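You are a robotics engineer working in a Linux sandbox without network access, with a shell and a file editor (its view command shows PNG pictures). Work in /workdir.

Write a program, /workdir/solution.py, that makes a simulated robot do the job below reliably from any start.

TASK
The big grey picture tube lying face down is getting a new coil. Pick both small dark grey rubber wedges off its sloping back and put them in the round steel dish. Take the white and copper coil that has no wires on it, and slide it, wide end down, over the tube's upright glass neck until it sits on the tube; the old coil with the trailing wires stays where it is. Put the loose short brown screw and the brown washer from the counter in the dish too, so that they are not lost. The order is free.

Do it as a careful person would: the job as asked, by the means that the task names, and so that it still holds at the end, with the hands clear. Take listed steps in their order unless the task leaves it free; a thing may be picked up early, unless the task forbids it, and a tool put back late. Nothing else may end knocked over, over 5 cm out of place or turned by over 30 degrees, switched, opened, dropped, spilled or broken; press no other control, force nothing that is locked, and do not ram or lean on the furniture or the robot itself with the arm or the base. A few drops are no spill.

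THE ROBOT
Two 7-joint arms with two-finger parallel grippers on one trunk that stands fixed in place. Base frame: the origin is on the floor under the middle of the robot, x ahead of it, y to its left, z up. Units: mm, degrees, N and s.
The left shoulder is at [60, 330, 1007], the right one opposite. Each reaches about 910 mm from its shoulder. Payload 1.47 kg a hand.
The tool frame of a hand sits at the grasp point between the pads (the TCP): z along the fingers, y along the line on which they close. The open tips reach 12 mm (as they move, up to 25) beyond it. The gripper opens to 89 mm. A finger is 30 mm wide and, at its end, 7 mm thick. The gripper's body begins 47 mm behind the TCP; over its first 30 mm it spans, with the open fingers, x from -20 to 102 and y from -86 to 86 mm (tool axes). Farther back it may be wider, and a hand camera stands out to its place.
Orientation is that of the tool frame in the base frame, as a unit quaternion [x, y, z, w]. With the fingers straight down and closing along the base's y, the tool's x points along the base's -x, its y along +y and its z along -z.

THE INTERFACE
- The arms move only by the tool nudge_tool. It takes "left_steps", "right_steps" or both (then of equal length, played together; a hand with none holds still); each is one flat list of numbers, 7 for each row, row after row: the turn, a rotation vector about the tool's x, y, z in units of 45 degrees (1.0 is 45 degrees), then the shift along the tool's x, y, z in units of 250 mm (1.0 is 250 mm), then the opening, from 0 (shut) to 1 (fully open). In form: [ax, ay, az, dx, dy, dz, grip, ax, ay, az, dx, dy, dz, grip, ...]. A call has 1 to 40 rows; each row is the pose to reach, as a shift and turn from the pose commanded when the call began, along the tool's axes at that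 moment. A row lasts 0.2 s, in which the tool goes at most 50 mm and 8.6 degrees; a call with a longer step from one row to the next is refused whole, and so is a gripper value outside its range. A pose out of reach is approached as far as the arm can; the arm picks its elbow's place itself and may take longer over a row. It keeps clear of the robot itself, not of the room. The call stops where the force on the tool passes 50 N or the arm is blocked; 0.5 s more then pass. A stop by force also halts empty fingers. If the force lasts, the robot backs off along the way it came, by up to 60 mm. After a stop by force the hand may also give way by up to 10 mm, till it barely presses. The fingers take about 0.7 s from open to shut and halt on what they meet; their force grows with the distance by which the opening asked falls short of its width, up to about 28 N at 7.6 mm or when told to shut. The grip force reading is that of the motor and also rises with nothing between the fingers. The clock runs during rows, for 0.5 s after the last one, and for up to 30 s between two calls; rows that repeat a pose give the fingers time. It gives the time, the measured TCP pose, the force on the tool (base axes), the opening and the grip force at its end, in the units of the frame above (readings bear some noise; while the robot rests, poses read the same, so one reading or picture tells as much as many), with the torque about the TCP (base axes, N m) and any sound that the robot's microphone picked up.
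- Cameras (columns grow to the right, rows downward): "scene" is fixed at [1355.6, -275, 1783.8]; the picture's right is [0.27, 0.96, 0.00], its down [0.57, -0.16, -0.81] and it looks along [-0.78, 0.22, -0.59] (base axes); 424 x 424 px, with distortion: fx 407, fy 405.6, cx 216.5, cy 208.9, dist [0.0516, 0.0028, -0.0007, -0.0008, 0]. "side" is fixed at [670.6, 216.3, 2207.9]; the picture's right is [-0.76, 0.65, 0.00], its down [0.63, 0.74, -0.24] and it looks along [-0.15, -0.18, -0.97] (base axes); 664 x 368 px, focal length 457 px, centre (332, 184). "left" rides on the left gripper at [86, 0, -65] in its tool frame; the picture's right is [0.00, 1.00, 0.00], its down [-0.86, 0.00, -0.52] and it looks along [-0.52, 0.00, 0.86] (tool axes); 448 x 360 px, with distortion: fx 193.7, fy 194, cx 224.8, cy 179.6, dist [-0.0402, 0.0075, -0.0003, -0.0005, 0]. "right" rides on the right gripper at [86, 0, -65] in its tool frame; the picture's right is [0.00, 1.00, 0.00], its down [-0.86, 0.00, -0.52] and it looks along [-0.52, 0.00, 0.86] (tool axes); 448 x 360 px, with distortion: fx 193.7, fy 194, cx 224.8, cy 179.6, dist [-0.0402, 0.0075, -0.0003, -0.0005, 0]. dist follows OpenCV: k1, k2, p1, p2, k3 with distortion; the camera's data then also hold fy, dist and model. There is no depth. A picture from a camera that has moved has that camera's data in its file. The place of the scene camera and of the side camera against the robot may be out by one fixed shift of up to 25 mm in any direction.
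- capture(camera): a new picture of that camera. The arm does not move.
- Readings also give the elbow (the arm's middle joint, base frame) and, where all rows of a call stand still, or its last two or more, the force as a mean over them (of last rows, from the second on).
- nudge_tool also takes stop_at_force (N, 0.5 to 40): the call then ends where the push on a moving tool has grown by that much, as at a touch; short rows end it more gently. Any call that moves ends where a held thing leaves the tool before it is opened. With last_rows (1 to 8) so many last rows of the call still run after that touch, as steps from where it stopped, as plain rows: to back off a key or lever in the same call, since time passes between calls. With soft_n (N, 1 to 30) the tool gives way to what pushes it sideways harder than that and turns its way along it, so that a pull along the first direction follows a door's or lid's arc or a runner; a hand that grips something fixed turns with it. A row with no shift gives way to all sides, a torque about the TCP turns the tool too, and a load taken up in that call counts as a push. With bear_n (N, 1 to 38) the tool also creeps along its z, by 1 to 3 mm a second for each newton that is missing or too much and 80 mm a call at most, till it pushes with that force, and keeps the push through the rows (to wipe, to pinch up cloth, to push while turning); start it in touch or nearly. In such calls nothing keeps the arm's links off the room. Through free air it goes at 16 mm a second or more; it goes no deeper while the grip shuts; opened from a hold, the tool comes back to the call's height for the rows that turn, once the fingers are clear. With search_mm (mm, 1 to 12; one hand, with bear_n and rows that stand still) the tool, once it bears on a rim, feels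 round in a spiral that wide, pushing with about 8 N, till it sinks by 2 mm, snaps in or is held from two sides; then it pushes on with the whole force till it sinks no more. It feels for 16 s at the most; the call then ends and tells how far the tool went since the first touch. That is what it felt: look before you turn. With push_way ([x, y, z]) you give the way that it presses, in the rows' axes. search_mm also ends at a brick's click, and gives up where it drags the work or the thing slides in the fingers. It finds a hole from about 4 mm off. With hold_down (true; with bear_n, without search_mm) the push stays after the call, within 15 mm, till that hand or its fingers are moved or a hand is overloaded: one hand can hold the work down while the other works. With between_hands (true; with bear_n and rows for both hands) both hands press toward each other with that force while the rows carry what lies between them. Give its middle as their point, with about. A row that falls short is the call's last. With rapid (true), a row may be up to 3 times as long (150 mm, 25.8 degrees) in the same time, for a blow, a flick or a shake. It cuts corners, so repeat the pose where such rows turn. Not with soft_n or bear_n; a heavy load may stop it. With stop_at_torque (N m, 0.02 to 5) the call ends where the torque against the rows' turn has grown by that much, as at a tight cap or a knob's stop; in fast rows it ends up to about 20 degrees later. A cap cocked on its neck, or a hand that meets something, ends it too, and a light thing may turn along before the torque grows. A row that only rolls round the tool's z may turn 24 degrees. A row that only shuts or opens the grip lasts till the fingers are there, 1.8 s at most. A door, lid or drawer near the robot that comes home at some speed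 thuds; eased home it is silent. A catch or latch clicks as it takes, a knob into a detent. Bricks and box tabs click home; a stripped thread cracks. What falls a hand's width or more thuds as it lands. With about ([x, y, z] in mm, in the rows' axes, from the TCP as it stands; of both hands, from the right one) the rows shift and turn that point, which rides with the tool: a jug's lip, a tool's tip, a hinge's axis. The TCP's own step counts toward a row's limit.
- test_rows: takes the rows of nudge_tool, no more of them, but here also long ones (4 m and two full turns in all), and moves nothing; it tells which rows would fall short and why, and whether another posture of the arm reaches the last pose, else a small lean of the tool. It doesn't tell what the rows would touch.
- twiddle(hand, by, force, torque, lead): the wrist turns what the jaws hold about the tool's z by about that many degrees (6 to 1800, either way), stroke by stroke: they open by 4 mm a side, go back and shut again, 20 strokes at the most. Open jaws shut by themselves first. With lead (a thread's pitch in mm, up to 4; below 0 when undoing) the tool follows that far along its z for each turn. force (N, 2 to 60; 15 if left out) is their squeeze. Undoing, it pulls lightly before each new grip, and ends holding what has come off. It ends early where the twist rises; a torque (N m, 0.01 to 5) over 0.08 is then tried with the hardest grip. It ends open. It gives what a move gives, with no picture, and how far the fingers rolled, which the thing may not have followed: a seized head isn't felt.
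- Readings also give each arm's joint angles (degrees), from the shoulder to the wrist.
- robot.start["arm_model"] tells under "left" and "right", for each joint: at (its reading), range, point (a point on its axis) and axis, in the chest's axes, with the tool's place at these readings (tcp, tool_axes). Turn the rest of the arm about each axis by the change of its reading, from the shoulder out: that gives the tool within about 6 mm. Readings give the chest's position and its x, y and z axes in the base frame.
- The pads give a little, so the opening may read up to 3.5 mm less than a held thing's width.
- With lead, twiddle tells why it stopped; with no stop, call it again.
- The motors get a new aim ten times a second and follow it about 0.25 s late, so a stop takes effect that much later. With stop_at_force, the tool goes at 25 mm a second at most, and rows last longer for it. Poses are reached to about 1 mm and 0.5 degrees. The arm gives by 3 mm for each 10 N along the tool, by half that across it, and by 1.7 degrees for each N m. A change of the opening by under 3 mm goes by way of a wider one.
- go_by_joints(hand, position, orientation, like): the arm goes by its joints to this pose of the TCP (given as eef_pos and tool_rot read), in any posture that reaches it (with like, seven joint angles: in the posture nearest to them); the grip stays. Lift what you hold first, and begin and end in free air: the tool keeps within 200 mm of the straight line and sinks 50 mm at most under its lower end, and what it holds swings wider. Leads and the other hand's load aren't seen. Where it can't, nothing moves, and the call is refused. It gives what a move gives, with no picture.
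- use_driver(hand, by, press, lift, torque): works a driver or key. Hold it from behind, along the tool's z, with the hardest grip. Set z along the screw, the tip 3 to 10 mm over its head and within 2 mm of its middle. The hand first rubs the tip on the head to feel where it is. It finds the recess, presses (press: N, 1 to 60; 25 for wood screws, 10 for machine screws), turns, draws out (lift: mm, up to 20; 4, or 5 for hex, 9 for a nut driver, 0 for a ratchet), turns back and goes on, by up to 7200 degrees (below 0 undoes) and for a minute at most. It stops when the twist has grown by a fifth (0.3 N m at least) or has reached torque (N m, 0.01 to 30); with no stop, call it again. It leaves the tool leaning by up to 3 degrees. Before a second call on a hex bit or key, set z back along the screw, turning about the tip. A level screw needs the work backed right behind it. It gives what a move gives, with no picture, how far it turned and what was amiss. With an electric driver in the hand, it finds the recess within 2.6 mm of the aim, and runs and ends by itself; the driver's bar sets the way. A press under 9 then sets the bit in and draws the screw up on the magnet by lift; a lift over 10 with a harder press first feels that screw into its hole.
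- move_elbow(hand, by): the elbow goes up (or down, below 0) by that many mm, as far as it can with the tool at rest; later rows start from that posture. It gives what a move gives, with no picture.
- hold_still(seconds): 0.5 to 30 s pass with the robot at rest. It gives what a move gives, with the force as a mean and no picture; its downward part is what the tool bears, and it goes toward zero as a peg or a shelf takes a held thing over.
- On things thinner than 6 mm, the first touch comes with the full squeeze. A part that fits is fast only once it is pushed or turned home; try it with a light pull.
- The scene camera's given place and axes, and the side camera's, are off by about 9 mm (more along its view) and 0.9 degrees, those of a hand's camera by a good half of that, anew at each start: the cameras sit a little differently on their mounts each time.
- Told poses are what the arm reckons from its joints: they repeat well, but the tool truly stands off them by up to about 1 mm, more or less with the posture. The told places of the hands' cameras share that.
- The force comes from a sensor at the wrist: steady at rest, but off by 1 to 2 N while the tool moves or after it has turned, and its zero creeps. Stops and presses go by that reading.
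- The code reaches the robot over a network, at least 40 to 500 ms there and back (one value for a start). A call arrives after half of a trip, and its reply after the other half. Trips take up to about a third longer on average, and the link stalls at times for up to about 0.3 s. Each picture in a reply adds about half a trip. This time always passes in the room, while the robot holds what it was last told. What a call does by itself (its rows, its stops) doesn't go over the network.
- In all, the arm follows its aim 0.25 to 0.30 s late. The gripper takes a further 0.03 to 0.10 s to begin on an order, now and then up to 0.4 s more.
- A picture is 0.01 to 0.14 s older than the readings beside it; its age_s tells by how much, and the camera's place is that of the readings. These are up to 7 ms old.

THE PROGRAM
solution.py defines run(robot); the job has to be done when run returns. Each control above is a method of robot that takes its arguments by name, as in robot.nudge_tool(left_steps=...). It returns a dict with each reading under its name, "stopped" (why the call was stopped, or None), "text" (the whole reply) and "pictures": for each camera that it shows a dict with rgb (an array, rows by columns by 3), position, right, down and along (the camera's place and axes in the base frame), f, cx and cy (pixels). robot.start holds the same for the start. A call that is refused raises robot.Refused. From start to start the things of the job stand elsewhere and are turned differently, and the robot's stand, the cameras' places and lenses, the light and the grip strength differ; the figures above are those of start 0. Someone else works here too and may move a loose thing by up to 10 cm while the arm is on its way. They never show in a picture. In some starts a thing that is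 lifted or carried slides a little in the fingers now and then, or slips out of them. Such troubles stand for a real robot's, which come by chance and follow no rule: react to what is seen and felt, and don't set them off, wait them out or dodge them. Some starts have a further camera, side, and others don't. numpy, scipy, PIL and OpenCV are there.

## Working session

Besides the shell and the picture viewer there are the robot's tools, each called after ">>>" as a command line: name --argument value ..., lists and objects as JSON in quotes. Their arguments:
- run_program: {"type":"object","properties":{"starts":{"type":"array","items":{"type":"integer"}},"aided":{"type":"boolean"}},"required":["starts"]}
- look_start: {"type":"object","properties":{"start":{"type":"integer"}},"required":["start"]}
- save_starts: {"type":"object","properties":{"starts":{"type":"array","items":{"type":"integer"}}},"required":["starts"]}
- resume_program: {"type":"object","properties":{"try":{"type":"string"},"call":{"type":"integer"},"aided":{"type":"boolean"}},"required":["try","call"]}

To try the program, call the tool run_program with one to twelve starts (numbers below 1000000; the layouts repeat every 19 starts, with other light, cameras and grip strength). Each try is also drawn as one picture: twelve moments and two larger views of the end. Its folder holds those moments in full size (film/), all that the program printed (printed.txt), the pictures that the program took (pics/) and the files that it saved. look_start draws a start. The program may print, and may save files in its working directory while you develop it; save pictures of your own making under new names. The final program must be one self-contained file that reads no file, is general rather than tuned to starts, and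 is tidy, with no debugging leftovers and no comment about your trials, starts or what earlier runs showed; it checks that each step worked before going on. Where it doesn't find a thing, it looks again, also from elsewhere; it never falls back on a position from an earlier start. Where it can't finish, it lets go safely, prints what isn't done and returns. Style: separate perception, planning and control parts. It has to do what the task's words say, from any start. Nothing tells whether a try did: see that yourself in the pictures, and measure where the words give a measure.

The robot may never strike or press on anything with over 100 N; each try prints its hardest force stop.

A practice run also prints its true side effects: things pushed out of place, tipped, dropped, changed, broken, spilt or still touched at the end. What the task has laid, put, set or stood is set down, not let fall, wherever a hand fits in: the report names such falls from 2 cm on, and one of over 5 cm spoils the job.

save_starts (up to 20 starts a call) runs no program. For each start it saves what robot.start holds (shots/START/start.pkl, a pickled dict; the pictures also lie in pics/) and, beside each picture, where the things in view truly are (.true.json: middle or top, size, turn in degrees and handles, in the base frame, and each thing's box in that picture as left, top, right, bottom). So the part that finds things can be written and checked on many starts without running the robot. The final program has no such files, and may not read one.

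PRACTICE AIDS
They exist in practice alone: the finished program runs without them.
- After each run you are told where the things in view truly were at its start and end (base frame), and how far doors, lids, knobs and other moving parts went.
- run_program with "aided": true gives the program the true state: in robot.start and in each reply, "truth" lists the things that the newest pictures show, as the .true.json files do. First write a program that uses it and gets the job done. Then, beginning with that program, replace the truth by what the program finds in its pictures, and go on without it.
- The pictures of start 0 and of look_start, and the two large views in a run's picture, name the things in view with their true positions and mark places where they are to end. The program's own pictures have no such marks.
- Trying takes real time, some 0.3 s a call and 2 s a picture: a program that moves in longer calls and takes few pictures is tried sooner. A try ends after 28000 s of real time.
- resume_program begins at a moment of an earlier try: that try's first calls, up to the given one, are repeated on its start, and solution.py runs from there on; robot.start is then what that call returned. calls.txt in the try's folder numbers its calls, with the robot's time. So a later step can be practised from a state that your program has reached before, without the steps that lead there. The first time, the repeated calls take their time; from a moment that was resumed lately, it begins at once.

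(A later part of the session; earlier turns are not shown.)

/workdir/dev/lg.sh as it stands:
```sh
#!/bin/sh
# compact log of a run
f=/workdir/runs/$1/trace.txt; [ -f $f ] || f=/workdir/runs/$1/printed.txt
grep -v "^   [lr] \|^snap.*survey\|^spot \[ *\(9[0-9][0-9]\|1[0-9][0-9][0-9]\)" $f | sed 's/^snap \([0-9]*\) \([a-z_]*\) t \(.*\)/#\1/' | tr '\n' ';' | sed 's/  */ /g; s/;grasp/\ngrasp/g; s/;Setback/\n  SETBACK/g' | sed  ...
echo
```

```bash
cd /workdir && cat src/f_arm.py src/g_job.py; cat dev/debug.py dev/ld.py
```

```text
# ======================================================================================
# Control
# ======================================================================================

ELBOW_UP = [0.0, -46.0, 0.0, 114.0, 0.0, 68.0, 0.0]
HELD_WIDTH = {"wedge": (8.0, 25.0), "brass": (3.0, 31.0), "coil": (33.0, 67.0)}


class Setback(Exception):
    """A step did not work as planned."""


class Replan(Setback):
    """A step has to be planned anew, on what has just been seen."""


class Slip(Setback):
    """A thing has left the fingers."""

    def __init__(self, kind, place):
        super().__init__(f"the {NAMES[kind]} slipped out of the fingers")
        self.drop = kind, place


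class Arm:
    """One arm with its gripper and camera. Every move is checked and raises Setback if it fails."""

    def __init__(self, robot, hand):
        self.robot, self.hand, self.reply = robot, hand, robot.start
        self.asked_opening = FULL_OPENING
        self.mount, self.tint = np.zeros(6), np.ones(3)
        self.hold = None
        self.way_out = []  # poses that lead from among the things back to free air

    def read(self, name):
        return np.asarray(self.reply[f"{self.hand}_{name}"], float)

    @property
    def opening(self):
        return float(self.read("opening"))

    @property
    def pose(self):
        _, across, along = Rotation.from_quat(self.read("tool_rot")).as_matrix().T
        ahead = unit(np.cross(UP, across))
        return Pose(self.read("eef_pos"), azimuth_of(ahead), np.degrees(np.arctan2(along @ ahead, -along[2])))

    def look(self):
        view = View(self.hand, self.robot.capture(camera=self.hand)["pictures"][self.hand], self.opening)
        view.set_mount(self.mount)
        view.set_tint(self.tint)
        return view

    def unfold(self, pose):
        """Go to a pose in the elbow-up posture that the planning assumes."""
        self.reply = self.robot.go_by_joints(hand=self.hand, position=pose.p.tolist(), like=ELBOW_UP,
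                                             orientation=Rotation.from_matrix(pose.R).as_quat().tolist())
        self._arrive(pose, self.reply["stopped"])

    def reaches(self, poses):
        return not any("fall short" in key for key in self.robot.test_rows(**self._steps(poses)))

    def glide(self, route, step=40.0, flowing=False):
        """Go through some poses in free air, easing into each, or flowing through to the last."""
        route = [self.pose, *route]
        legs = [route] if flowing else zip(route, route[1:])
        stopped = self._nudge([pose for leg in legs for pose in spaced(leg, step, 7.5, eased=True) + [leg[-1]]])
        self._arrive(route[-1], stopped)

    def feel(self, *route, force=4.0, step=3.0):
        """Go slowly through some poses; True if a touch or a pull ended the move."""
        stopped = self._nudge(spaced([self.pose, *route], step, 2.0) + [route[-1]], stop_at_force=force)
        if stopped and ("force" in stopped or "blocked" in stopped):
            return True
        self._arrive(route[-1], stopped)
        return False

    def creep(self, goal):
        """Go slowly to a pose close to things, on a way on which nothing should be touched."""
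        if all(self.feel(goal, force=6.0, step=10.0) for _ in range(2)):
            raise Setback("something is in the hand's way")

    def search(self, width, force):
        """Bear down and feel round in a spiral until the load sinks."""
        self._nudge([self.pose] * 3, bear_n=force, search_mm=width, push_way=(-UP @ self.pose.R).tolist())

    def grip(self, opening):
        self.asked_opening = opening
        self.reply = self.robot.nudge_tool(**{f"{self.hand}_steps": [0.0] * 6 + [opening / FULL_OPENING]})

    def _steps(self, poses):
        p, R = self.read("eef_pos"), Rotation.from_quat(self.read("tool_rot")).as_matrix()
        rows = [[*turn_between(R, pose.R) / (np.pi / 4), *(pose.p - p) @ R / 250.0,
                 self.asked_opening / FULL_OPENING] for pose in poses]
        return {f"{self.hand}_steps": np.ravel(rows).tolist()}

    def _nudge(self, poses, **options):
        """Play rows; returns why they stopped, if they did."""
        for first in range(0, len(poses), 40):
            self.reply = self.robot.nudge_tool(**self._steps(poses[first:first + 40]), **options)
            stopped = self.reply["stopped"]
            trace("  ", self.hand[0], self.pose.p, round(self.pose.azimuth), round(self.pose.tilt), self.opening, self.read("force"), (stopped or "")[:90])
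            if self.hold and ("left the tool" in (stopped or "")
                              or self.opening < HELD_WIDTH[self.hold.kind][0]):
                kind, self.hold = self.hold.kind, None
                raise Slip(kind, self.pose.p)
            if stopped:
                return stopped
        return None

    def _arrive(self, goal, stopped):
        """Make up for a small lag at the end of a move, and check that the hand is there."""
        if not stopped and 1 < self.pose.steps_to(goal, 6.0, 3.0) < 5:
            stopped = self._nudge(spaced([self.pose, goal], 10.0, 3.0) + [goal] * 2)
        if stopped or self.pose.steps_to(goal, 6.0, 3.0) > 1:
            raise Setback(f"the {self.hand} hand did not arrive: {stopped or 'out of reach'}")


def poses(*rows):
    return [Pose(np.array(row[:3], float), *row[3:]) for row in rows]


PARKED = dict(zip(HANDS, poses((360, 400, 1350, 0, 45), (360, -400, 1350, 0, 45))))
LOOKOUTS = [  # high over the counter; successive surveys take these sets in turn
    {"left": poses((400, 330, 1330, 0, 45), (480, 110, 1330, 35, 48),
                   (540, 300, 1330, 0, 25), (460, 480, 1330, -40, 55)),
     "right": poses((400, -330, 1330, 0, 45), (520, -110, 1320, -35, 42),
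                    (620, -260, 1290, 5, 28), (470, -480, 1300, 45, 55))},
    {"left": poses((430, 220, 1330, 20, 48), (480, 40, 1320, -25, 40),
                   (560, 180, 1330, -5, 30), (520, 420, 1340, -15, 35)),
     "right": poses((430, -420, 1300, 15, 38), (580, -380, 1280, -10, 30),
                    (540, -130, 1300, 5, 25), (470, -160, 1320, 40, 48))}]
WORK_AREA = Grid((380, -750), (1100, 700), 3.0)
TIP_PLAY = {"wedge": 2.5, "brass": 0.8, "coil": 3.5}  # the tips advance as the fingers shut
PASSES, MOST_SETBACKS = 2, 4  # setbacks for each kind of thing in a pass


class Job:
    """The steps of the work, their order, and what to do when one fails."""

    def __init__(self, robot):
        self.arms = {hand: Arm(robot, hand) for hand in HANDS}
        self.troubles = (Setback, robot.Refused)
        self.scene, self.surveys = None, 0
        self.grasps = []  # all that were tried

    # ---- looking ----

    def survey(self):
        """Look over the counter with both hands and find all that is still to be moved."""
        views = []
        for arm in self.arms.values():
            self.park(arm)
        for hand, arm in self.arms.items():
            arm.grip(0.0)
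            for pose in LOOKOUTS[self.surveys % len(LOOKOUTS)][hand]:
                arm.glide([pose], 48.0)
                views.append(arm.look())
            arm.glide([PARKED[hand]], 48.0)
        self.surveys += 1
        scene = self.scene or self.set_up(views)
        middle, scene.things = (650.0, -100.0), []
        scene.fitted = find_fitted_coil(views, scene) if self.grasps else []
        scene.things = [] if scene.fitted else find_coil(views, scene, middle, 480)
        dish = find_dish(views, scene, middle, 480)
        if dish is None:
            raise Setback("the dish is not in sight")
        scene.dish = dish
        if self.scene is None:
            map_counter(views, scene)
            self.scene = scene
        for kind in AREA_SEEN:
            found = FINDERS[kind](views, scene, middle, 580) if self.missing(kind) else []
            scene.things += [thing for thing in found if within_reach(thing.foot)][:self.missing(kind)]
        trace("survey", [(t.kind, t.foot.round().tolist()) for t in scene.things], scene.stored)
        if self.grasps and any(self.lost(kind) for kind in AREA_SEEN):
            self.look_into_dish()

    def set_up(self, views):
        """Calibrate the cameras on the first views, and find the counter and the tube."""
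        for view in views:
            view.set_mount(np.zeros(6))
        mounts, features = calibrate(views)
        counter = counter_height(features)
        for hand, arm in self.arms.items():
            own = [view for view in views if view.hand == hand]
            arm.mount, arm.tint = mounts[hand], counter_tint(own, WORK_AREA.points(counter))
            for view in own:
                view.set_tint(arm.tint)
        tube = find_tube(views, WORK_AREA, counter)
        if tube is None:
            raise Setback("the tube's neck is not in sight")
        trace("counter", counter, "neck", tube[0])
        return Scene(WORK_AREA, tube[0][2] - NECK_HEIGHT, *tube)

    def look_into_dish(self):
        approach = plan_dish_view(self.scene, (0.0, 50.0, -50.0)[self.surveys % 3])
        if approach:
            arm = self.arms[approach.hand]
            arm.grip(approach.opening)
            self.travel(arm, approach.far)
            self.count_stored(arm.look())

    def count_stored(self, view):
        """Count lost things as stored where the dish shows that much more of their kind."""
        scene = self.scene
        dish = find_dish([view], scene, scene.dish, 125)
        if dish is None:
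            raise Setback("the dish is not where it was seen")
        scene.dish, scene.contents = dish, dish_contents(view, dish)
        for kind, mask in scene.contents.items():
            grown = mask.sum() - sum(scene.stored[kind])
            count = min(int(grown / AREA_SEEN[kind] + 0.58), self.lost(kind))
            trace("count", kind, int(mask.sum()), int(grown), count)
            scene.stored[kind] += [float(grown / count) for _ in range(count)]

    def find_again(self, arm, thing):
        """Correct a thing's place from a close look; returns the shift, and whether it was moved."""
        others = [other for other in self.scene.of_kind(thing.kind) if other is not thing]
        found = [seen for seen in FINDERS[thing.kind]([arm.look()], self.scene, thing.foot, 125)
                 if all(apart(seen.foot, other.foot) > 12 for other in others)]
        if not found:
            raise Setback(f"the {NAMES[thing.kind]} is not where it was seen")
        seen = min(found, key=lambda seen: apart(seen.foot, thing.foot))
        shift, turned = seen.foot - thing.foot, wrapped(seen.azimuth - thing.azimuth)
        thing.foot, thing.azimuth, thing.slope = seen.foot, seen.azimuth, seen.slope
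        return shift, np.linalg.norm(shift) > 7 or abs(turned) > 10

    def find_collar(self, arm, view):
        """Measure how the coil lies in the hand; returns the middle of its collar's top."""
        pose = arm.pose
        expected = pose.p + pose.R @ arm.hold.foot + COIL_TOP * UP
        top, score = fit_round([view], COLLAR, expected, 12, 7.5, 0.5)
        trace("collar", top - expected, score)
        if score < 0.4:
            raise Setback("the coil's collar is not in sight between the fingers")
        arm.hold = replace(arm.hold, foot=(top - COIL_TOP * UP - pose.p) @ pose.R)
        return top

    # ---- getting about ----

    def travel(self, arm, goal):
        """Take an empty hand to a pose; from a tight spot it rises first."""
        obstacles = Obstacles(self.scene)
        for rise in (0.0, 60.0, 120.0):
            start = arm.pose.shifted(rise * UP)
            route = plan_route(arm.hand, start, goal, obstacles, arm.opening)
            if route:
                arm.glide([start] * (rise > 0) + route, 45.0)
                return
        raise Setback(f"the {arm.hand} hand has no clear way")

    def carry(self, arm, goal):
        route = plan_carry(arm.hold, arm.pose, goal, Obstacles(self.scene))
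        if route is None:
            raise Setback(f"there is no clear way for the {NAMES[arm.hold.kind]}")
        arm.glide(route, 25.0, flowing=True)

    def back_out(self, arm):
        route, arm.way_out = arm.way_out, []
        if route:
            arm.glide(route, 20.0)

    def park(self, arm):
        self.back_out(arm)
        if self.scene is None:
            arm.glide([PARKED[arm.hand]])
        elif arm.pose.steps_to(PARKED[arm.hand], 10, 5) > 1:
            self.travel(arm, PARKED[arm.hand])

    def touch_down(self, arm, approach, early, late):
        """Go on from near until a touch, which has to come about where it is expected."""
        for _ in range(2):
            touched = arm.feel(approach.contact.shifted((late + 3) * approach.way))
            beyond = (arm.pose.p - approach.contact.p) @ approach.way
            trace("touch", touched, beyond)
            if beyond > -3.0:
                break
        if not touched:
            raise Setback("nothing was felt where a touch was expected")
        if not -early < beyond < late:
            raise Setback(f"the touch came {beyond:+.0f} mm from where it was expected")

    # ---- taking ----

    def aim_at(self, thing):
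        """Bring an open hand near a thing, looking again until it is where the grasp expects it."""
        for _ in range(4):
            grasp = plan_taking(thing, self.scene, self.grasps)
            if grasp is None:
                raise Setback(f"no hand can get at the {NAMES[thing.kind]}")
            arm = self.arms[grasp.hand]
            trace("grasp", thing.kind, grasp.hand, grasp.contact.p, grasp.contact.azimuth, grasp.contact.tilt, grasp.cost)
            self.park(self.arms[other_hand(grasp.hand)])
            arm.grip(grasp.opening)
            self.travel(arm, grasp.far)
            if not arm.reaches([grasp.near, grasp.contact]):
                self.grasps.append(grasp)
                continue
            shift, moved = self.find_again(arm, thing)
            if moved:
                continue
            grasp = grasp.shifted(shift)
            arm.way_out = [grasp.far]
            arm.creep(grasp.near)
            shift, moved = self.find_again(arm, thing)
            if not moved:
                return arm, grasp.shifted(shift)
            self.back_out(arm)
        raise Setback(f"the {NAMES[thing.kind]} does not stay in reach")

    def take(self, thing):
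        arm, grasp = self.aim_at(thing)
        self.grasps.append(grasp)
        arm.glide([grasp.near])
        arm.way_out = [grasp.near, grasp.far]
        self.touch_down(arm, grasp, early=8.0, late=10.0)
        play = -TIP_PLAY[thing.kind] * grasp.way
        arm.glide([arm.pose.shifted(play)])
        arm.grip(0.0)
        least, most = HELD_WIDTH[thing.kind]
        trace("held", arm.opening)
        if not least < arm.opening < most:
            arm.grip(grasp.opening)
            raise Setback(f"the fingers did not close on the {NAMES[thing.kind]}")
        arm.hold = Hold.of(arm.hand, thing, grasp.contact.shifted(play), arm.opening)
        self.scene.things = [other for other in self.scene.things if other is not thing]
        if all(arm.feel(*lift, force=25.0) for lift in plan_lifts(thing, arm.pose, self.scene)):
            arm.hold = None
            arm.grip(grasp.opening)
            raise Setback(f"the {NAMES[thing.kind]} does not come loose")
        arm.way_out = []
        if thing.kind == "coil":
            self.find_collar(arm, arm.look())

    # ---- setting down ----

    def deliver(self, arm):
        """Bring the held thing to its place, or else to where the other hand can take it over."""
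        approach = plan_delivery(arm.hold, self.scene, Obstacles(self.scene))
        if approach is None:
            self.stand(arm, other_hand(arm.hand))
        elif arm.hold.kind == "coil":
            self.seat(arm, approach)
        else:
            self.store(arm, approach)

    def let_go(self, arm, way_out):
        """Open the hand on a thing that stands and draw back; tells where the thing stands."""
        hold, pose = arm.hold, arm.pose
        arm.hold, arm.way_out = None, way_out
        arm.grip(min(arm.opening + RELEASE_GAP[hold.kind], FULL_OPENING))
        self.back_out(arm)
        return Thing(hold.kind, pose.p + pose.R @ hold.foot, wrapped(pose.azimuth + hold.turned))

    def stand(self, arm, taker):
        """Stand the held thing on a free spot of the counter, for a given hand to take."""
        self.back_out(arm)
        approach = plan_standing(arm.hold, self.scene, Obstacles(self.scene), taker, arm.pose.p)
        if approach is None:
            raise Setback(f"there is no free spot for the {NAMES[arm.hold.kind]}")
        trace("stand", approach.contact.p, approach.contact.azimuth, approach.contact.tilt, approach.cost)
        self.carry(arm, approach.near)
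        arm.way_out = [approach.near]
        self.touch_down(arm, approach, early=12.0, late=12.0)
        thing = self.let_go(arm, [approach.near, approach.far])
        self.scene.things.append(replace(thing, foot=at_height(thing.foot, self.scene.counter)))

    def store(self, arm, approach):
        """Set the held thing on the dish's floor and see that it lies there."""
        scene, kind = self.scene, arm.hold.kind
        trace("store", approach.contact.p, approach.contact.azimuth, approach.contact.tilt, approach.cost)
        self.carry(arm, approach.near)
        dish = find_dish([arm.look()], scene, scene.dish, 125)
        if dish is None or apart(dish, scene.dish) > 8:
            arm.glide([approach.far], 20.0)
            dish = find_dish([arm.look()], scene, scene.dish, 125)
        if dish is None:
            raise Setback("the dish is not where it was seen")
        shift, scene.dish = dish - scene.dish, dish
        if np.linalg.norm(shift) > 8:
            raise Replan("the dish has been moved")
        approach = approach.shifted(shift / 2)
        arm.glide([approach.near], 20.0)
        arm.way_out = [approach.near]
        self.touch_down(arm, approach, early=22.0, late=8.0)
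        self.let_go(arm, [approach.near, approach.far])
        missing = self.missing(kind)
        self.count_stored(arm.look())
        if self.missing(kind) == missing:
            raise Setback(f"the {NAMES[kind]} is not to be seen in the dish")

    def centre_on_neck(self, arm, within):
        """With the neck's tip under the collar, shift until it is seen in its middle."""
        for _ in range(5):
            view = arm.look()
            top = self.find_collar(arm, view)
            tip, score = fit_round([view], NECK_TIP, self.scene.neck, 10, 0, 0.4)
            trace("tip", tip - top, score)
            if score < 0.45 or apart(tip, top) < within:
                return
            arm.glide([arm.pose.shifted(at_height(tip - top, 0.0))])

    def seat(self, arm, approach):
        """Slide the coil down the neck, and let go only once the tube bears it."""
        neck = self.scene.neck

        def depth():
            pose = arm.pose
            return neck[2] - COIL_TOP - (pose.p + pose.R @ arm.hold.foot)[2]

        def at_depth(wanted):
            return arm.pose.shifted((depth() - wanted) * UP)

        def sink():
            return arm.feel(at_depth(SEATED_DEPTH + 14.0), force=5.0)

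        self.carry(arm, approach.contact)
        arm.glide([arm.pose.shifted(at_height(neck - self.find_collar(arm, arm.look()), 0.0))])
        arm.way_out = [arm.pose]
        for attempt in range(4):
            for stage, within in ((-34.0, 1.5), (-8.0, 0.45)):
                arm.feel(at_depth(stage), force=6.0, step=10.0)
                self.centre_on_neck(arm, within)
            touched = sink()
            if touched and depth() < SEATED_DEPTH - 8.0:
                if attempt > 0:
                    arm.search(width=4.0, force=6.0)
                touched = sink()
            trace("seat", touched, depth())
            if touched and abs(depth() - SEATED_DEPTH) < 8.0:
                break
            arm.glide([at_depth(-36.0)], 10.0)
        else:
            raise Setback("the coil does not slide down the neck")
        self.let_go(arm, [arm.pose.shifted(-90.0 * arm.pose.R[:, 2])])
        self.scene.fitted = find_fitted_coil([arm.look()], self.scene)
        if not self.scene.fitted:
            raise Setback("the coil is not to be seen on the tube")

    def lower(self, arm):
        """As a last resort, lower the held thing onto what lies under it and let go there."""
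        start = arm.pose
        arm.feel(replace(start, p=at_height(start.p, self.scene.counter)), step=6.0)
        self.let_go(arm, [start, start.shifted(-60.0 * start.R[:, 2])])

    # ---- the whole ----

    def missing(self, kind):
        """How many things of a kind are not in their place yet."""
        if self.scene is None:
            return WANTED[kind]
        return WANTED[kind] - len(self.scene.fitted if kind == "coil" else self.scene.stored[kind])

    def lost(self, kind):
        """How many of the missing things have no known place."""
        return self.missing(kind) - len(self.scene.of_kind(kind))

    def holding(self):
        return next((arm for arm in self.arms.values() if arm.hold), None)

    def advance(self, kind):
        """Do the next step for one kind of thing."""
        if self.holding():
            self.deliver(self.holding())
        elif self.scene.of_kind(kind):
            self.take(min(self.scene.of_kind(kind), key=lambda thing: sum(
                apart(grasp.contact.p, thing.foot) < 40 for grasp in self.grasps)))
        else:
            raise Setback(f"no {NAMES[kind]} is in sight")

    def empty_hands(self):
        """Stand a held thing on the counter, or failing that on what lies under it."""
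        for step in (lambda arm: self.stand(arm, arm.hand),) * 2 + (self.lower,):
            if self.holding():
                self.attempt(step, self.holding())

    def attempt(self, step, *arguments):
        """Do a step; returns what went wrong, if anything did."""
        try:
            step(*arguments)
        except self.troubles as trouble:
            print(f"Setback: {trouble}.")
            if isinstance(trouble, Slip):
                self.scene.drops.append(trouble.drop)
            return trouble
        return None

    def refresh(self):
        self.empty_hands()
        self.survey()

    def work(self):
        """Go through the kinds in order; after a setback, put the load down and look anew."""
        for hand, arm in self.arms.items():
            self.attempt(arm.unfold, PARKED[hand])
        stale = True
        for kind in list(WANTED) * PASSES:
            setbacks = 0
            while self.missing(kind) and setbacks < MOST_SETBACKS:
                trouble = self.attempt(self.refresh) if stale else self.attempt(self.advance, kind)
                stale = trouble is not None and not isinstance(trouble, Replan)
                setbacks += trouble is not None

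    def finish(self):
        """Leave the hands empty and clear, and tell how far the job has come."""
        self.empty_hands()
        for arm in self.arms.values():
            self.attempt(self.park, arm)
        undone = [f"{self.missing(kind)} x {NAMES[kind]}" for kind in WANTED if self.missing(kind)]
        print("Not in place: " + ", ".join(undone) + "." if undone else
              "Done: the coil sits on the tube; the wedges, the screw and the washer are in the dish.")


def run(robot):
    job = Job(robot)
    try:
        job.work()
    finally:
        job.finish()


import pickle as _pk
_n = [0]
def _look(self):
    pic = self.robot.capture(camera=self.hand)["pictures"][self.hand]
    import sys
    tag = sys._getframe(1).f_code.co_name
    _pk.dump({'pic': pic, 'rd': {k: v for k, v in self.reply.items() if k not in ('pictures', 'text')}, 'mount': self.mount, 'tint': self.tint}, open(f'snap{_n[0]:02d}_{self.hand}_{tag}.pkl', 'wb'))
    trace('snap', _n[0], tag, 't', self.reply['t']); _n[0] += 1
    view = View(self.hand, pic, self.opening)
    view.set_mount(self.mount)
    view.set_tint(self.tint)
    return view
Arm.look = _look
_finish = Job.finish
def _fin(self):
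    if self.scene: _pk.dump(self.scene.__dict__ | {'grid': None, 'things': [t.__dict__ for t in self.scene.things], 'fitted': []}, open('scene.pkl', 'wb'))
    _finish(self)
Job.finish = _fin

_print = print
def print(*a, **k):
    _print(*a, **k)
    if 'file' not in k: _print(*a, file=open('trace.txt', 'a'))
import pickle,glob,json,os,sys,numpy as np
src=''.join(open(f).read() for f in sorted(glob.glob('/workdir/src/[a-z]_*.py')))
exec(compile(src,'solution_src','exec'))
def trace(*what):
    print(*[np.round(w, 2 if np.ndim(w) == 0 else 1) if isinstance(w, (float, np.floating, np.ndarray)) else w for w in what])
def truth(s):
    th={}
    for f in glob.glob(f'/workdir/shots/{s%19}/pics/*.true.json'):
        for t in json.load(open(f))['things']: th[(t['name'],tuple(t['centre']))]=t
    T={}
    for (n,c),t in sorted(th.items()): T.setdefault(n,[]).append(t)
    T['neck']=np.array(T['picture tube'][0]['centre'])+[-27,4,166]
    return T
def loadview(f,mounts=None):
    d=pickle.load(open(f,'rb')); h='left' if '_left' in os.path.basename(f) else 'right'
    v=View(h,d['pic'],d['rd'][h+'_opening']); v.rd=d['rd']
    if mounts: v.set_mount(mounts[h])
    return v
def survey(run):
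    V=[loadview(f) for f in sorted(glob.glob(run+'/*survey.pkl'))]
    c=run+'/cal.cache'
    if os.path.exists(c) and not os.environ.get('RECAL'):
        m,P=pickle.load(open(c,'rb'))
        for v in V: v.set_mount(m[v.hand])
    else:
        m,P=calibrate(V); pickle.dump((m,P),open(c,'wb'))
    return V,m,P
def sn(run): return int(run.split('start')[-1])
RUNS=sorted(glob.glob('/workdir/runs/009_*'),key=sn)
def tile(ims,nc,out='/workdir/pics/a.png'):
    ims=[np.clip(i,0,255).astype(np.uint8) for i in ims]; ims=[np.dstack([i]*3) if i.ndim==2 else i for i in ims]
    H=max(i.shape[0] for i in ims)+2;W=max(i.shape[1] for i in ims)+2
    M=np.zeros(((len(ims)+nc-1)//nc*H,nc*W,3),np.uint8)
    for k,i in enumerate(ims): M[k//nc*H:k//nc*H+i.shape[0],k%nc*W:k%nc*W+i.shape[1]]=i
    cv2.imwrite(out,M[...,::-1])
def tinted(run):
    V,m,P=survey(run); z=counter_height(P)
    g=Grid((380,-750),(1100,700),6.0); tints={}
    for h in HANDS:
        tints[h]=counter_tint([v for v in V if v.hand==h],g.points(z))
    for v in V: v.set_tint(tints[v.hand])
    return V,z,P
r=lambda a,n=1:np.round(np.asarray(a,float),n)
np.set_printoptions(suppress=True,linewidth=200)
def lv(f):
    f=glob.glob(f if f.endswith('.pkl') else f+'*')[0]
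    d=pickle.load(open(f,'rb')); h='left' if '_left' in os.path.basename(f) else 'right'
    v=View(h,d['pic'],d['rd'][h+'_opening']); v.set_mount(d['mount']); v.set_tint(d['tint']); v.rd=d['rd']; return v
def lscene(run):
    d=pickle.load(open(run+'/scene.pkl','rb')); d['grid']=WORK_AREA; d['things']=[]
    return Scene(**{k:v for k,v in d.items() if k in Scene.__dataclass_fields__ and k!='stored' and k!='contents'})
```

```bash
cd /workdir && sh dev/lg.sh 026_start30 1200; cat runs/026_start30/printed.txt | tail -40
```

```text
counter 899.72 neck [ 709.8 300.7 1231. ];coil [ 870.6 -69.4 1008.5] 0.53;dish [611.6 -61.7] 0.59;wedge [622.4 327.9] 342.0 0.57;wedge [677.5 214.7] 69.0 0.54;wedge [1122.4 9. ] 51.0 0.33;spot [ 612.6 -179.8] 382.5 [19.5 21. ] 0.33 1.0;spot [ 542.3 -355.8] 294.75 [18. 18.] 0.42 1.0;survey [('coil', [871.0, -69.0, 899.0]), ('wedge', [622.0, 328.0, 1042.0]), ('wedge', [678.0, 215.0, 1042.0]), ('brass', [613.0, -180.0, 899.0]), ('brass', [542.0, -356.0, 899.0])] {'wedge': [], 'brass': []}
grasp wedge left [ 608.4 332.5 1066.1] -18.0 35.91 0.2;#8;wedge [678.4 214.6] 75.0 0.63;wedge [622.5 327.8] 342.0 0.61;wedge [649.1 429.1] 183.0 0.32;#9;wedge [621.6 327.1] 345.0 0.58;wedge [678.1 214.1] 75.0 0.58;touch True 0.27;held 19.1;store [630.8 -57. 942.7] -34.14 19.86 -1.0;#10;dish [611.8 -59.8] 0.86;touch True -6.49;touch True -6.39;#11;dish [611. -63.1] 0.74;count wedge 1046 1046 1;count brass 0 0 0
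grasp wedge right [ 669.5 193.8 1064.5] 69.0 52.11 1.11;#12;wedge [677.8 215.9] 69.0 0.49;#13;wedge [677.9 215.8] 66.0 0.55;touch True -3.77;touch True -3.67;held 18.7;store [578.4 -81. 945.5] 25.66 25.73 -0.45;#14;dish [611.3 -63.4] 0.76;touch True -12.43;touch True -12.43;#15;dish [613.9 -62.9] 0.77;count wedge 2367 1321 1;count brass 0 0 0
grasp coil right [ 864.7 -71.4 1008.3] 17.82 60 0.0;#16;coil [ 872.2 -71.1 1008.5] 0.87;#17;coil [ 872. -71.3 1008.5] 0.98;touch True -0.93;held 51.7;#18;collar [ 1.4 -1.8 0. ] 0.95;stand [ 795.6 -93.1 1011.8] 17.69 60.0 4.38;touch True -0.93
grasp coil left [ 797. -89.4 1008.3] -29.64 60 0.0;#19;coil [ 801.3 -89.9 1008.5] 0.95;#20;coil [ 801.8 -90.2 1008.5] 0.95;touch True -0.63;held 60.5;#21;collar [1.4 3.4 0. ] 0.92;#22;collar [-2. -0.2 -4.5] 0.91;#23;collar [0.7 0.2 0. ] 0.91;tip [ -0.8 0. -33.7] 0.83;#24;collar [-0.3 -0. 0. ] 0.92;tip [ 0.1 0.1 -8.4] 0.93
  SETBACK: the coil slipped out of the fingers.
  SETBACK: the left hand did not arrive: stopped in row 9 (left hand): the arm was blocked; the commanded pose is now the measured one.
  SETBACK: the left hand did not arrive: stopped in row 6 (left hand): the force on the tool passed its limit at 50 N (the readings are from after the stop); the commanded pose is now the measured one.
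  SETBACK: the left hand did not arrive: stopped in row 6 (left hand): the force on the tool passed its limit at 50 N (the readings are from after the stop); the commanded pose is now the measured one.
  SETBACK: the left hand did not arrive: stopped in row 6 (left hand): the force on the tool passed its limit at 50 N (the readings are from after the stop); the commanded pose is now the measured one.
  SETBACK: the left hand did not arrive: stopped in row 3 (left hand): the held thing left the tool; the commanded pose is now the measured one.;fitted [ 0.3 -1.1 -68.5] 0.52;dish [612. -61.] 0.62;spot [ 613.1 -178.6] 450.0 [22.5 22.5] 0.37 1.0;spot [ 542.4 -356.2] 308.25 [17.4 20.1] 0.47 1.0;survey [('brass', [613.0, -179.0, 899.0]), ('brass', [542.0, -356.0, 899.0])] {'wedge': [1046.0, 1321.0], 'brass': []}
grasp brass right [ 613.1 -178.6 922.2] 45.31 0 0.03;#33;spot [ 614.9 -178.7] 513.0 [23.3 24.4] 0.48 1.0;#34
  SETBACK: the screw or washer is not where it was seen.;fitted [ 0.6 -1.2 -68.5] 0.58;dish [612.2 -61.2] 0.58;spot [ 559.8 -169.6] 472.5 [23.3 23.3] 0.36 1.0;spot [ 542.4 -355.8] 297.0 [18. 18.] 0.4 1.0;survey [('brass', [560.0, -170.0, 899.0]), ('brass', [542.0, -356.0, 899.0])] {'wedge': [1046.0, 1321.0], 'brass': []}
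grasp brass right [ 559.8 -169.6 922.2] 17.79 0 0.0;#43;spot [ 560.8 -171.4] 522.0 [24. 24.] 0.47 1.0;#44;spot [ 562. -171.1] 560.25 [24. 27.] 0.5 1.0;spot [ 616.4 -140.3] 319.5 [28.8 12.9] -0.0 0.99;spot [ 464. -112.7] 317.25 [18. 22.5] 0.01 0.76;touch True -1.15;held 26.0;store [589.7 -48.2 937.3] -1.98 0.0 0.65;#45;dish [611.6 -63.1] 0.83;touch True -13.09;touch True -13.29;#46;dish [614.1 -62.7] 0.77;count wedge 2221 -146 0;count brass 576 576 1
grasp brass right [ 542.4 -355.8 922.2] -3.06 0 0.0;#47;spot [ 541.7 -356.3] 364.5 [18. 21.] 0.56 1.0;#48;spot [ 445.6 -374.5] 922.5 [34.6 30.4] 0.02 0.52;spot [ 541.4 -356. ] 459.0 [19.5 25.5] 0.59 1.0;touch True -1.25;held 20.9;store [614.1 -88.7 937.6] 23.53 0.0 0.5;#49;dish [612.2 -63.7] 0.76;touch True -12.46;touch True -12.56;#50;dish [612.9 -63.5] 0.83;count wedge 2078 -289 0;count brass 948 372 1;Done: the coil sits on the tube; the wedges, the screw and the washer are in the dish.;

Setback: the coil slipped out of the fingers.
Setback: the left hand did not arrive: stopped in row 9 (left hand): the arm was blocked; the commanded pose is now the measured one.
Setback: the left hand did not arrive: stopped in row 6 (left hand): the force on the tool passed its limit at 50 N (the readings are from after the stop); the commanded pose is now the measured one.
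Setback: the left hand did not arrive: stopped in row 6 (left hand): the force on the tool passed its limit at 50 N (the readings are from after the stop); the commanded pose is now the measured one.
Setback: the left hand did not arrive: stopped in row 6 (left hand): the force on the tool passed its limit at 50 N (the readings are from after the stop); the commanded pose is now the measured one.
Setback: the left hand did not arrive: stopped in row 3 (left hand): the held thing left the tool; the commanded pose is now the measured one.
Setback: the screw or washer is not where it was seen.
Done: the coil sits on the tube; the wedges, the screw and the washer are in the dish.
```

View /workdir/runs/026_start30/film.png

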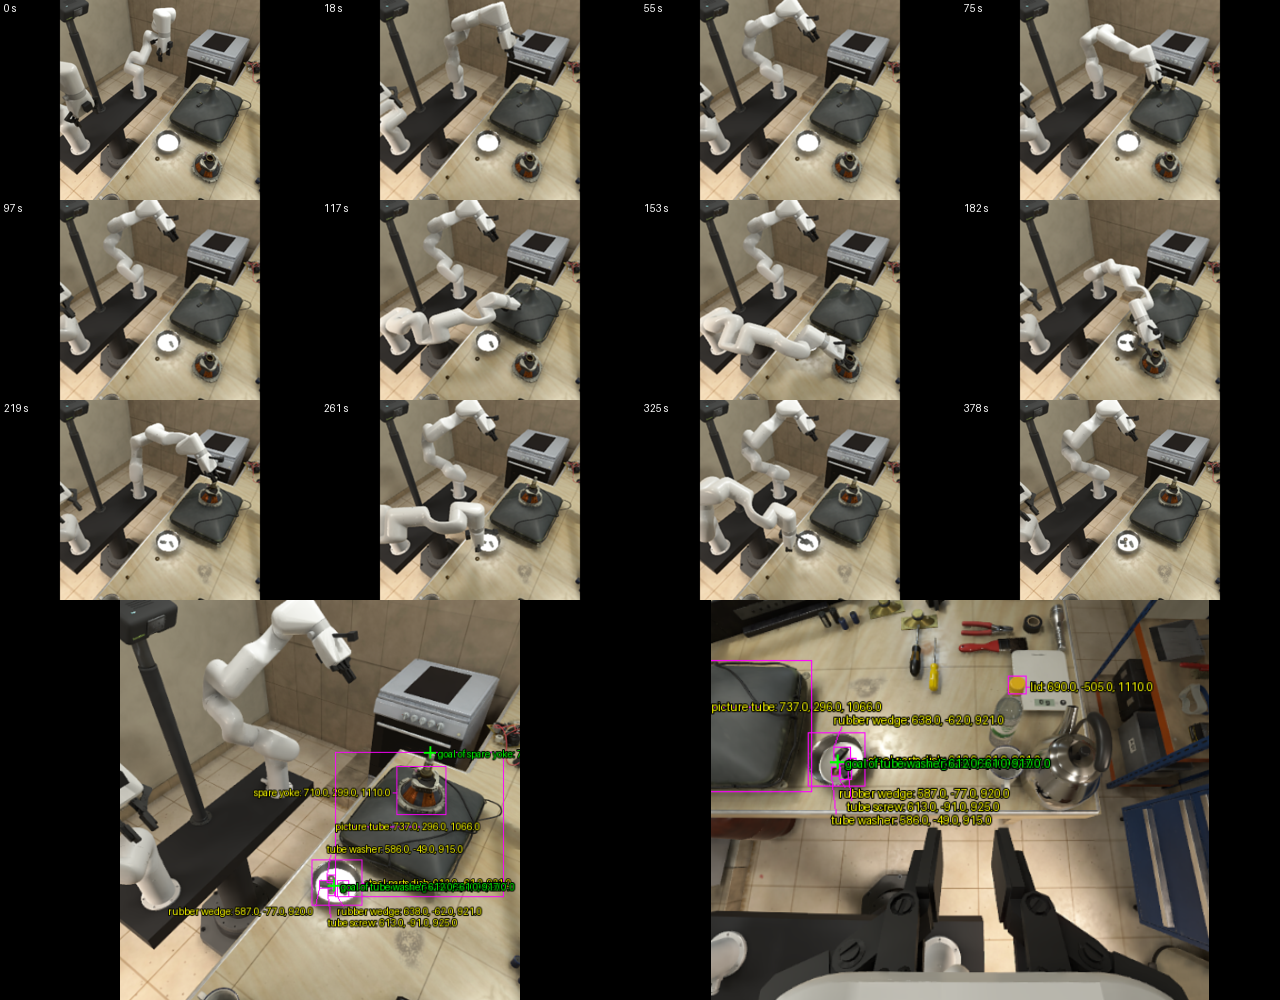

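```bash
cd /workdir && grep -n "slipped" runs/026_start30/trace.txt; awk '/^snap 24/,/^snap 25/' runs/026_start30/trace.txt | cut -c1-220; sh dev/lg.sh 026_start32 1200
```

```text
148:Setback: the coil slipped out of the fingers.
snap 24 centre_on_neck t 209.4
collar [-0.3 -0.   0. ] 0.92
tip [ 0.1  0.1 -8.4] 0.93
   l [ 706.   301.  1216.3] -2 60 27.5 [ 0.5  2.7 -6.2] stopped in row 12 (left hand): the held thing left the tool; the commanded pose is now the
Setback: the coil slipped out of the fingers.
   l [ 708.2  301.3 1217.7] -3 52 27.5 [ 4.   1.  -7.1] stopped in row 9 (left hand): the arm was blocked; the commanded pose is now the measured 
Setback: the left hand did not arrive: stopped in row 9 (left hand): the arm was blocked; the commanded pose is now the measured one.
   l [ 708.9  301.1 1219.4] -3 47 27.5 [ 4.4  0.4 -8.1] stopped in row 6 (left hand): the force on the tool passed its limit at 50 N (the readings
Setback: the left hand did not arrive: stopped in row 6 (left hand): the force on the tool passed its limit at 50 N (the readings are from after the stop); the commanded pose is now the measured one.
   l [ 704.5  301.5 1227.1] -4 44 27.9 [ 1.3 -0.8 -6. ] stopped in row 6 (left hand): the force on the tool passed its limit at 50 N (the readings
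Setback: the left hand did not arrive: stopped in row 6 (left hand): the force on the tool passed its limit at 50 N (the readings are from after the stop); the commanded pose is now the measured one.
   l [ 697.9  301.  1258.3] -3 41 0.0 [-3.4  1.5 15.2] stopped in row 6 (left hand): the force on the tool passed its limit at 50 N (the readings
Setback: the left hand did not arrive: stopped in row 6 (left hand): the force on the tool passed its limit at 50 N (the readings are from after the stop); the commanded pose is now the measured one.
   l [ 693.2  301.2 1257.1] -4 40 0.0 [-0.3  0.4  0.3] stopped in row 3 (left hand): the held thing left the tool; the commanded pose is now the 
Setback: the left hand did not arrive: stopped in row 3 (left hand): the held thing left the tool; the commanded pose is now the measured one.
   l [ 360.8  401.  1348.3] 0 45 0.0 [-0.3 -0.1  0. ] 
   l [ 429.8  219.5 1329.9] 20 48 0.0 [-0.2 -0.1 -0.1] 
snap 25 survey t 229.1
counter 897.93 neck [ 710.4 250.9 1229.9];coil [ 838.6 -158.2 1007.4] 0.62;dish [ 566.5 -232.3] 0.62;wedge [621.5 278.5] 342.0 0.55;wedge [677.7 165.7] 72.0 0.57;wedge [1126.1 -38. ] 48.0 0.39;spot [ 690.4 -127.7] 486.0 [24. 22.5] 0.39 1.0;spot [ 623.9 -384.2] 292.5 [17. 19.1] 0.38 1.0;survey [('coil', [839.0, -158.0, 898.0]), ('wedge', [678.0, 166.0, 1041.0]), ('wedge', [622.0, 278.0, 1040.0]), ('brass', [690.0, -128.0, 898.0]), ('brass', [624.0, -384.0, 898.0])] {'wedge': [], 'brass': []}
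grasp wedge right [ 672. 148. 1064.6] 72.0 43.92 0.77;#8;wedge [621.9 282.6] 336.0 0.55;wedge [677.9 167.9] 66.0 0.52;#9;wedge [677.7 166.4] 66.0 0.62;wedge [621.3 282.4] 339.0 0.54;touch True -6.1;touch True -5.49;held 19.2;store [ 580.2 -234.5 942.1] 10.4 27.78 -1.0;#10;dish [ 568.2 -235.7] 0.87;touch True -11.16;touch True -11.06;#11;dish [ 565. -235.2] 0.71;count wedge 1083 1083 1;count brass 0 0 0
grasp wedge left [ 607.6 283. 1064.6] -18.0 35.71 0.14;#12;wedge [622.4 276.6] 345.0 0.65;wedge [642.6 390. ] 276.0 0.31;#13;wedge [621.1 276.8] 345.0 0.61;wedge [643.5 387.8] 276.0 0.3;touch True -0.58;held 19.2;store [ 546.5 -206.6 941.7] -47.81 19.67 -0.98;#14;dish [ 563.3 -233.6] 0.69;touch True -6.29;touch True -6.19;#15;dish [ 566. -234.2] 0.68;count wedge 2324 1241 1;count brass 0 0 0
grasp coil right [ 832.5 -159.6 1007.2] 12.44 60 0.0;#16;coil [ 839.9 -159.1 1007.4] 0.92;#17;coil [ 838.3 -159.9 1007.4] 0.96;touch True -3.16;touch True -3.36;held 54.4;#18;collar [-0.6 -1.7 0. ] 0.98;stand [ 794.4 -96.1 1010.7] 17.55 60.0 5.26;touch True -3.26;touch True -3.26
grasp coil left [ 794. -93.4 1007.2] -17.89 60 0.07;#19;coil [ 799.4 -94.6 1007.4] 0.92;#20;coil [ 799.3 -94.8 1007.4] 0.97;touch True -0.76;held 59.7;#21;collar [-1.6 -4. 0. ] 0.87;#22;collar [-0.4 0.2 1.5] 0.88;#23;collar [ 0.8 0. -1.5] 0.9;tip [ -1.5 -0.8 -32.2] 0.84;#24;collar [-0.2 -0.1 0. ] 0.9;tip [ 0.1 0.2 -31.9] 0.73;#25;collar [-0.1 0.4 0. ] 0.9;tip [ 0.6 -0.2 -7.7] 0.9;#26;collar [ 0. -0.2 0. ] 0.9;tip [ 0.3 -0.2 -7.6] 0.91;seat True 61.5;#27;fitted [ -4.7 -1.4 -61. ] 0.56
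grasp brass right [ 692.8 -127. 922.6] 17.79 6 0.5;#28;spot [ 691.1 -130.3] 524.25 [22.5 25.5] 0.45 1.0;#29;spot [ 776.4 -122.1] 528.75 [24.4 24.4] 0.41 1.0
grasp brass right [ 779.4 -121.2 924.9] 16.18 20 1.67;#30;spot [ 776. -121.8] 497.25 [24. 24.] 0.37 1.0;#31;spot [ 776.4 -121.9] 542.25 [24. 25.5] 0.43 1.0;touch True -2.22;held 25.7;store [ 546.3 -246.8 940. ] 9.71 20.0 0.5
  SETBACK: the screw or washer slipped out of the fingers.;fitted [ -0.9 -1.5 -67. ] 0.54;dish [ 566. -232.] 0.63;spot [ 623.9 -384.6] 294.75 [18. 18.] 0.41 1.0;spot [ 774. -653.6] 276.75 [24. 13.5] 0.23 1.0;survey [('brass', [624.0, -385.0, 898.0]), ('brass', [774.0, -654.0, 898.0])] {'wedge': [1083.0, 1241.0], 'brass': []}
grasp brass right [ 623.9 -384.6 921.1] -5.53 0 0.0;#40;spot [ 628.7 -294.8] 517.5 [25.5 22.5] 0.55 0.92;spot [ 621.9 -385.1] 369.0 [18. 21.] 0.54 1.0;#41;spot [ 629. -294.8] 546.75 [25.5 24. ] 0.58 0.92;spot [ 621.4 -384.7] 461.25 [19.5 25.5] 0.55 1.0;touch True -3.18;touch True -3.18;held 20.7;store [ 543.5 -245. 936.6] 9.97 0.0 0.5;#42;dish [ 566.8 -235.4] 0.73;touch True -3.58;touch True -3.58;#43;dish [ 566.5 -234.8] 0.74;count wedge 2513 189 0;count brass 366 366 1
  SETBACK: no hand can get at the screw or washer.;fitted [ -1.2 -0.9 -67. ] 0.47;dish [ 566.1 -231.7] 0.6;survey [] {'wedge': [1083.0, 1241.0], 'brass': [366.0]};#52;dish [ 567. -233.5] 0.73;count wedge 2413 89 0;count brass 365 -1 0
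  SETBACK: no screw or washer is in sight.;fitted [ -1. -1.3 -67. ] 0.53;dish [ 565.8 -232.2] 0.62;spot [ 773.5 -651.7] 283.5 [22.5 13.5] 0.22 1.0;survey [('brass', [774.0, -652.0, 898.0])] {'wedge': [1083.0, 1241.0], 'brass': [366.0]}
  SETBACK: no hand can get at the screw or washer.;fitted [ -1.2 -1.1 -67. ] 0.5;dish [ 566. -232.1] 0.61;survey [] {'wedge': [1083.0, 1241.0], 'brass': [366.0]};#69;dish [ 567.4 -232. ] 0.66;count wedge 2607 283 0;count brass 353 -13 0
  SETBACK: no screw or washer is in sight.;fitted [ -1.1 -1.5 -67. ] 0.52;dish [ 565.5 -231.8] 0.61;spot [ 773.1 -651.5] 312.75 [12.3 27.3] 0.22 1.0;survey [('brass', [773.0, -651.0, 898.0])] {'wedge': [1083.0, 1241.0], 'brass': [366.0]}
  SETBACK: no hand can get at the screw or washer.;fitted [ -1.3 -0.8 -67. ] 0.51;dish [ 565.9 -231.3] 0.6;survey [] {'wedge': [1083.0, 1241.0], 'brass': [366.0]};#86;dish [ 565.4 -235.4] 0.72;count wedge 2376 52 0;count brass 318 -48 0
  SETBACK: no screw or washer is in sight.;fitted [ -1.1 -1.4 -67. ] 0.54;dish [ 565.6 -231.9] 0.62;spot [ 773.1 -650.4] 234.0 [22.5 10.5] 0.22 1.0;survey [('brass', [773.0, -650.0, 898.0])] {'wedge': [1083.0, 1241.0], 'brass': [366.0]}
  SETBACK: no hand can get at the screw or washer.;Not in place: 1 x screw or washer.;
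```

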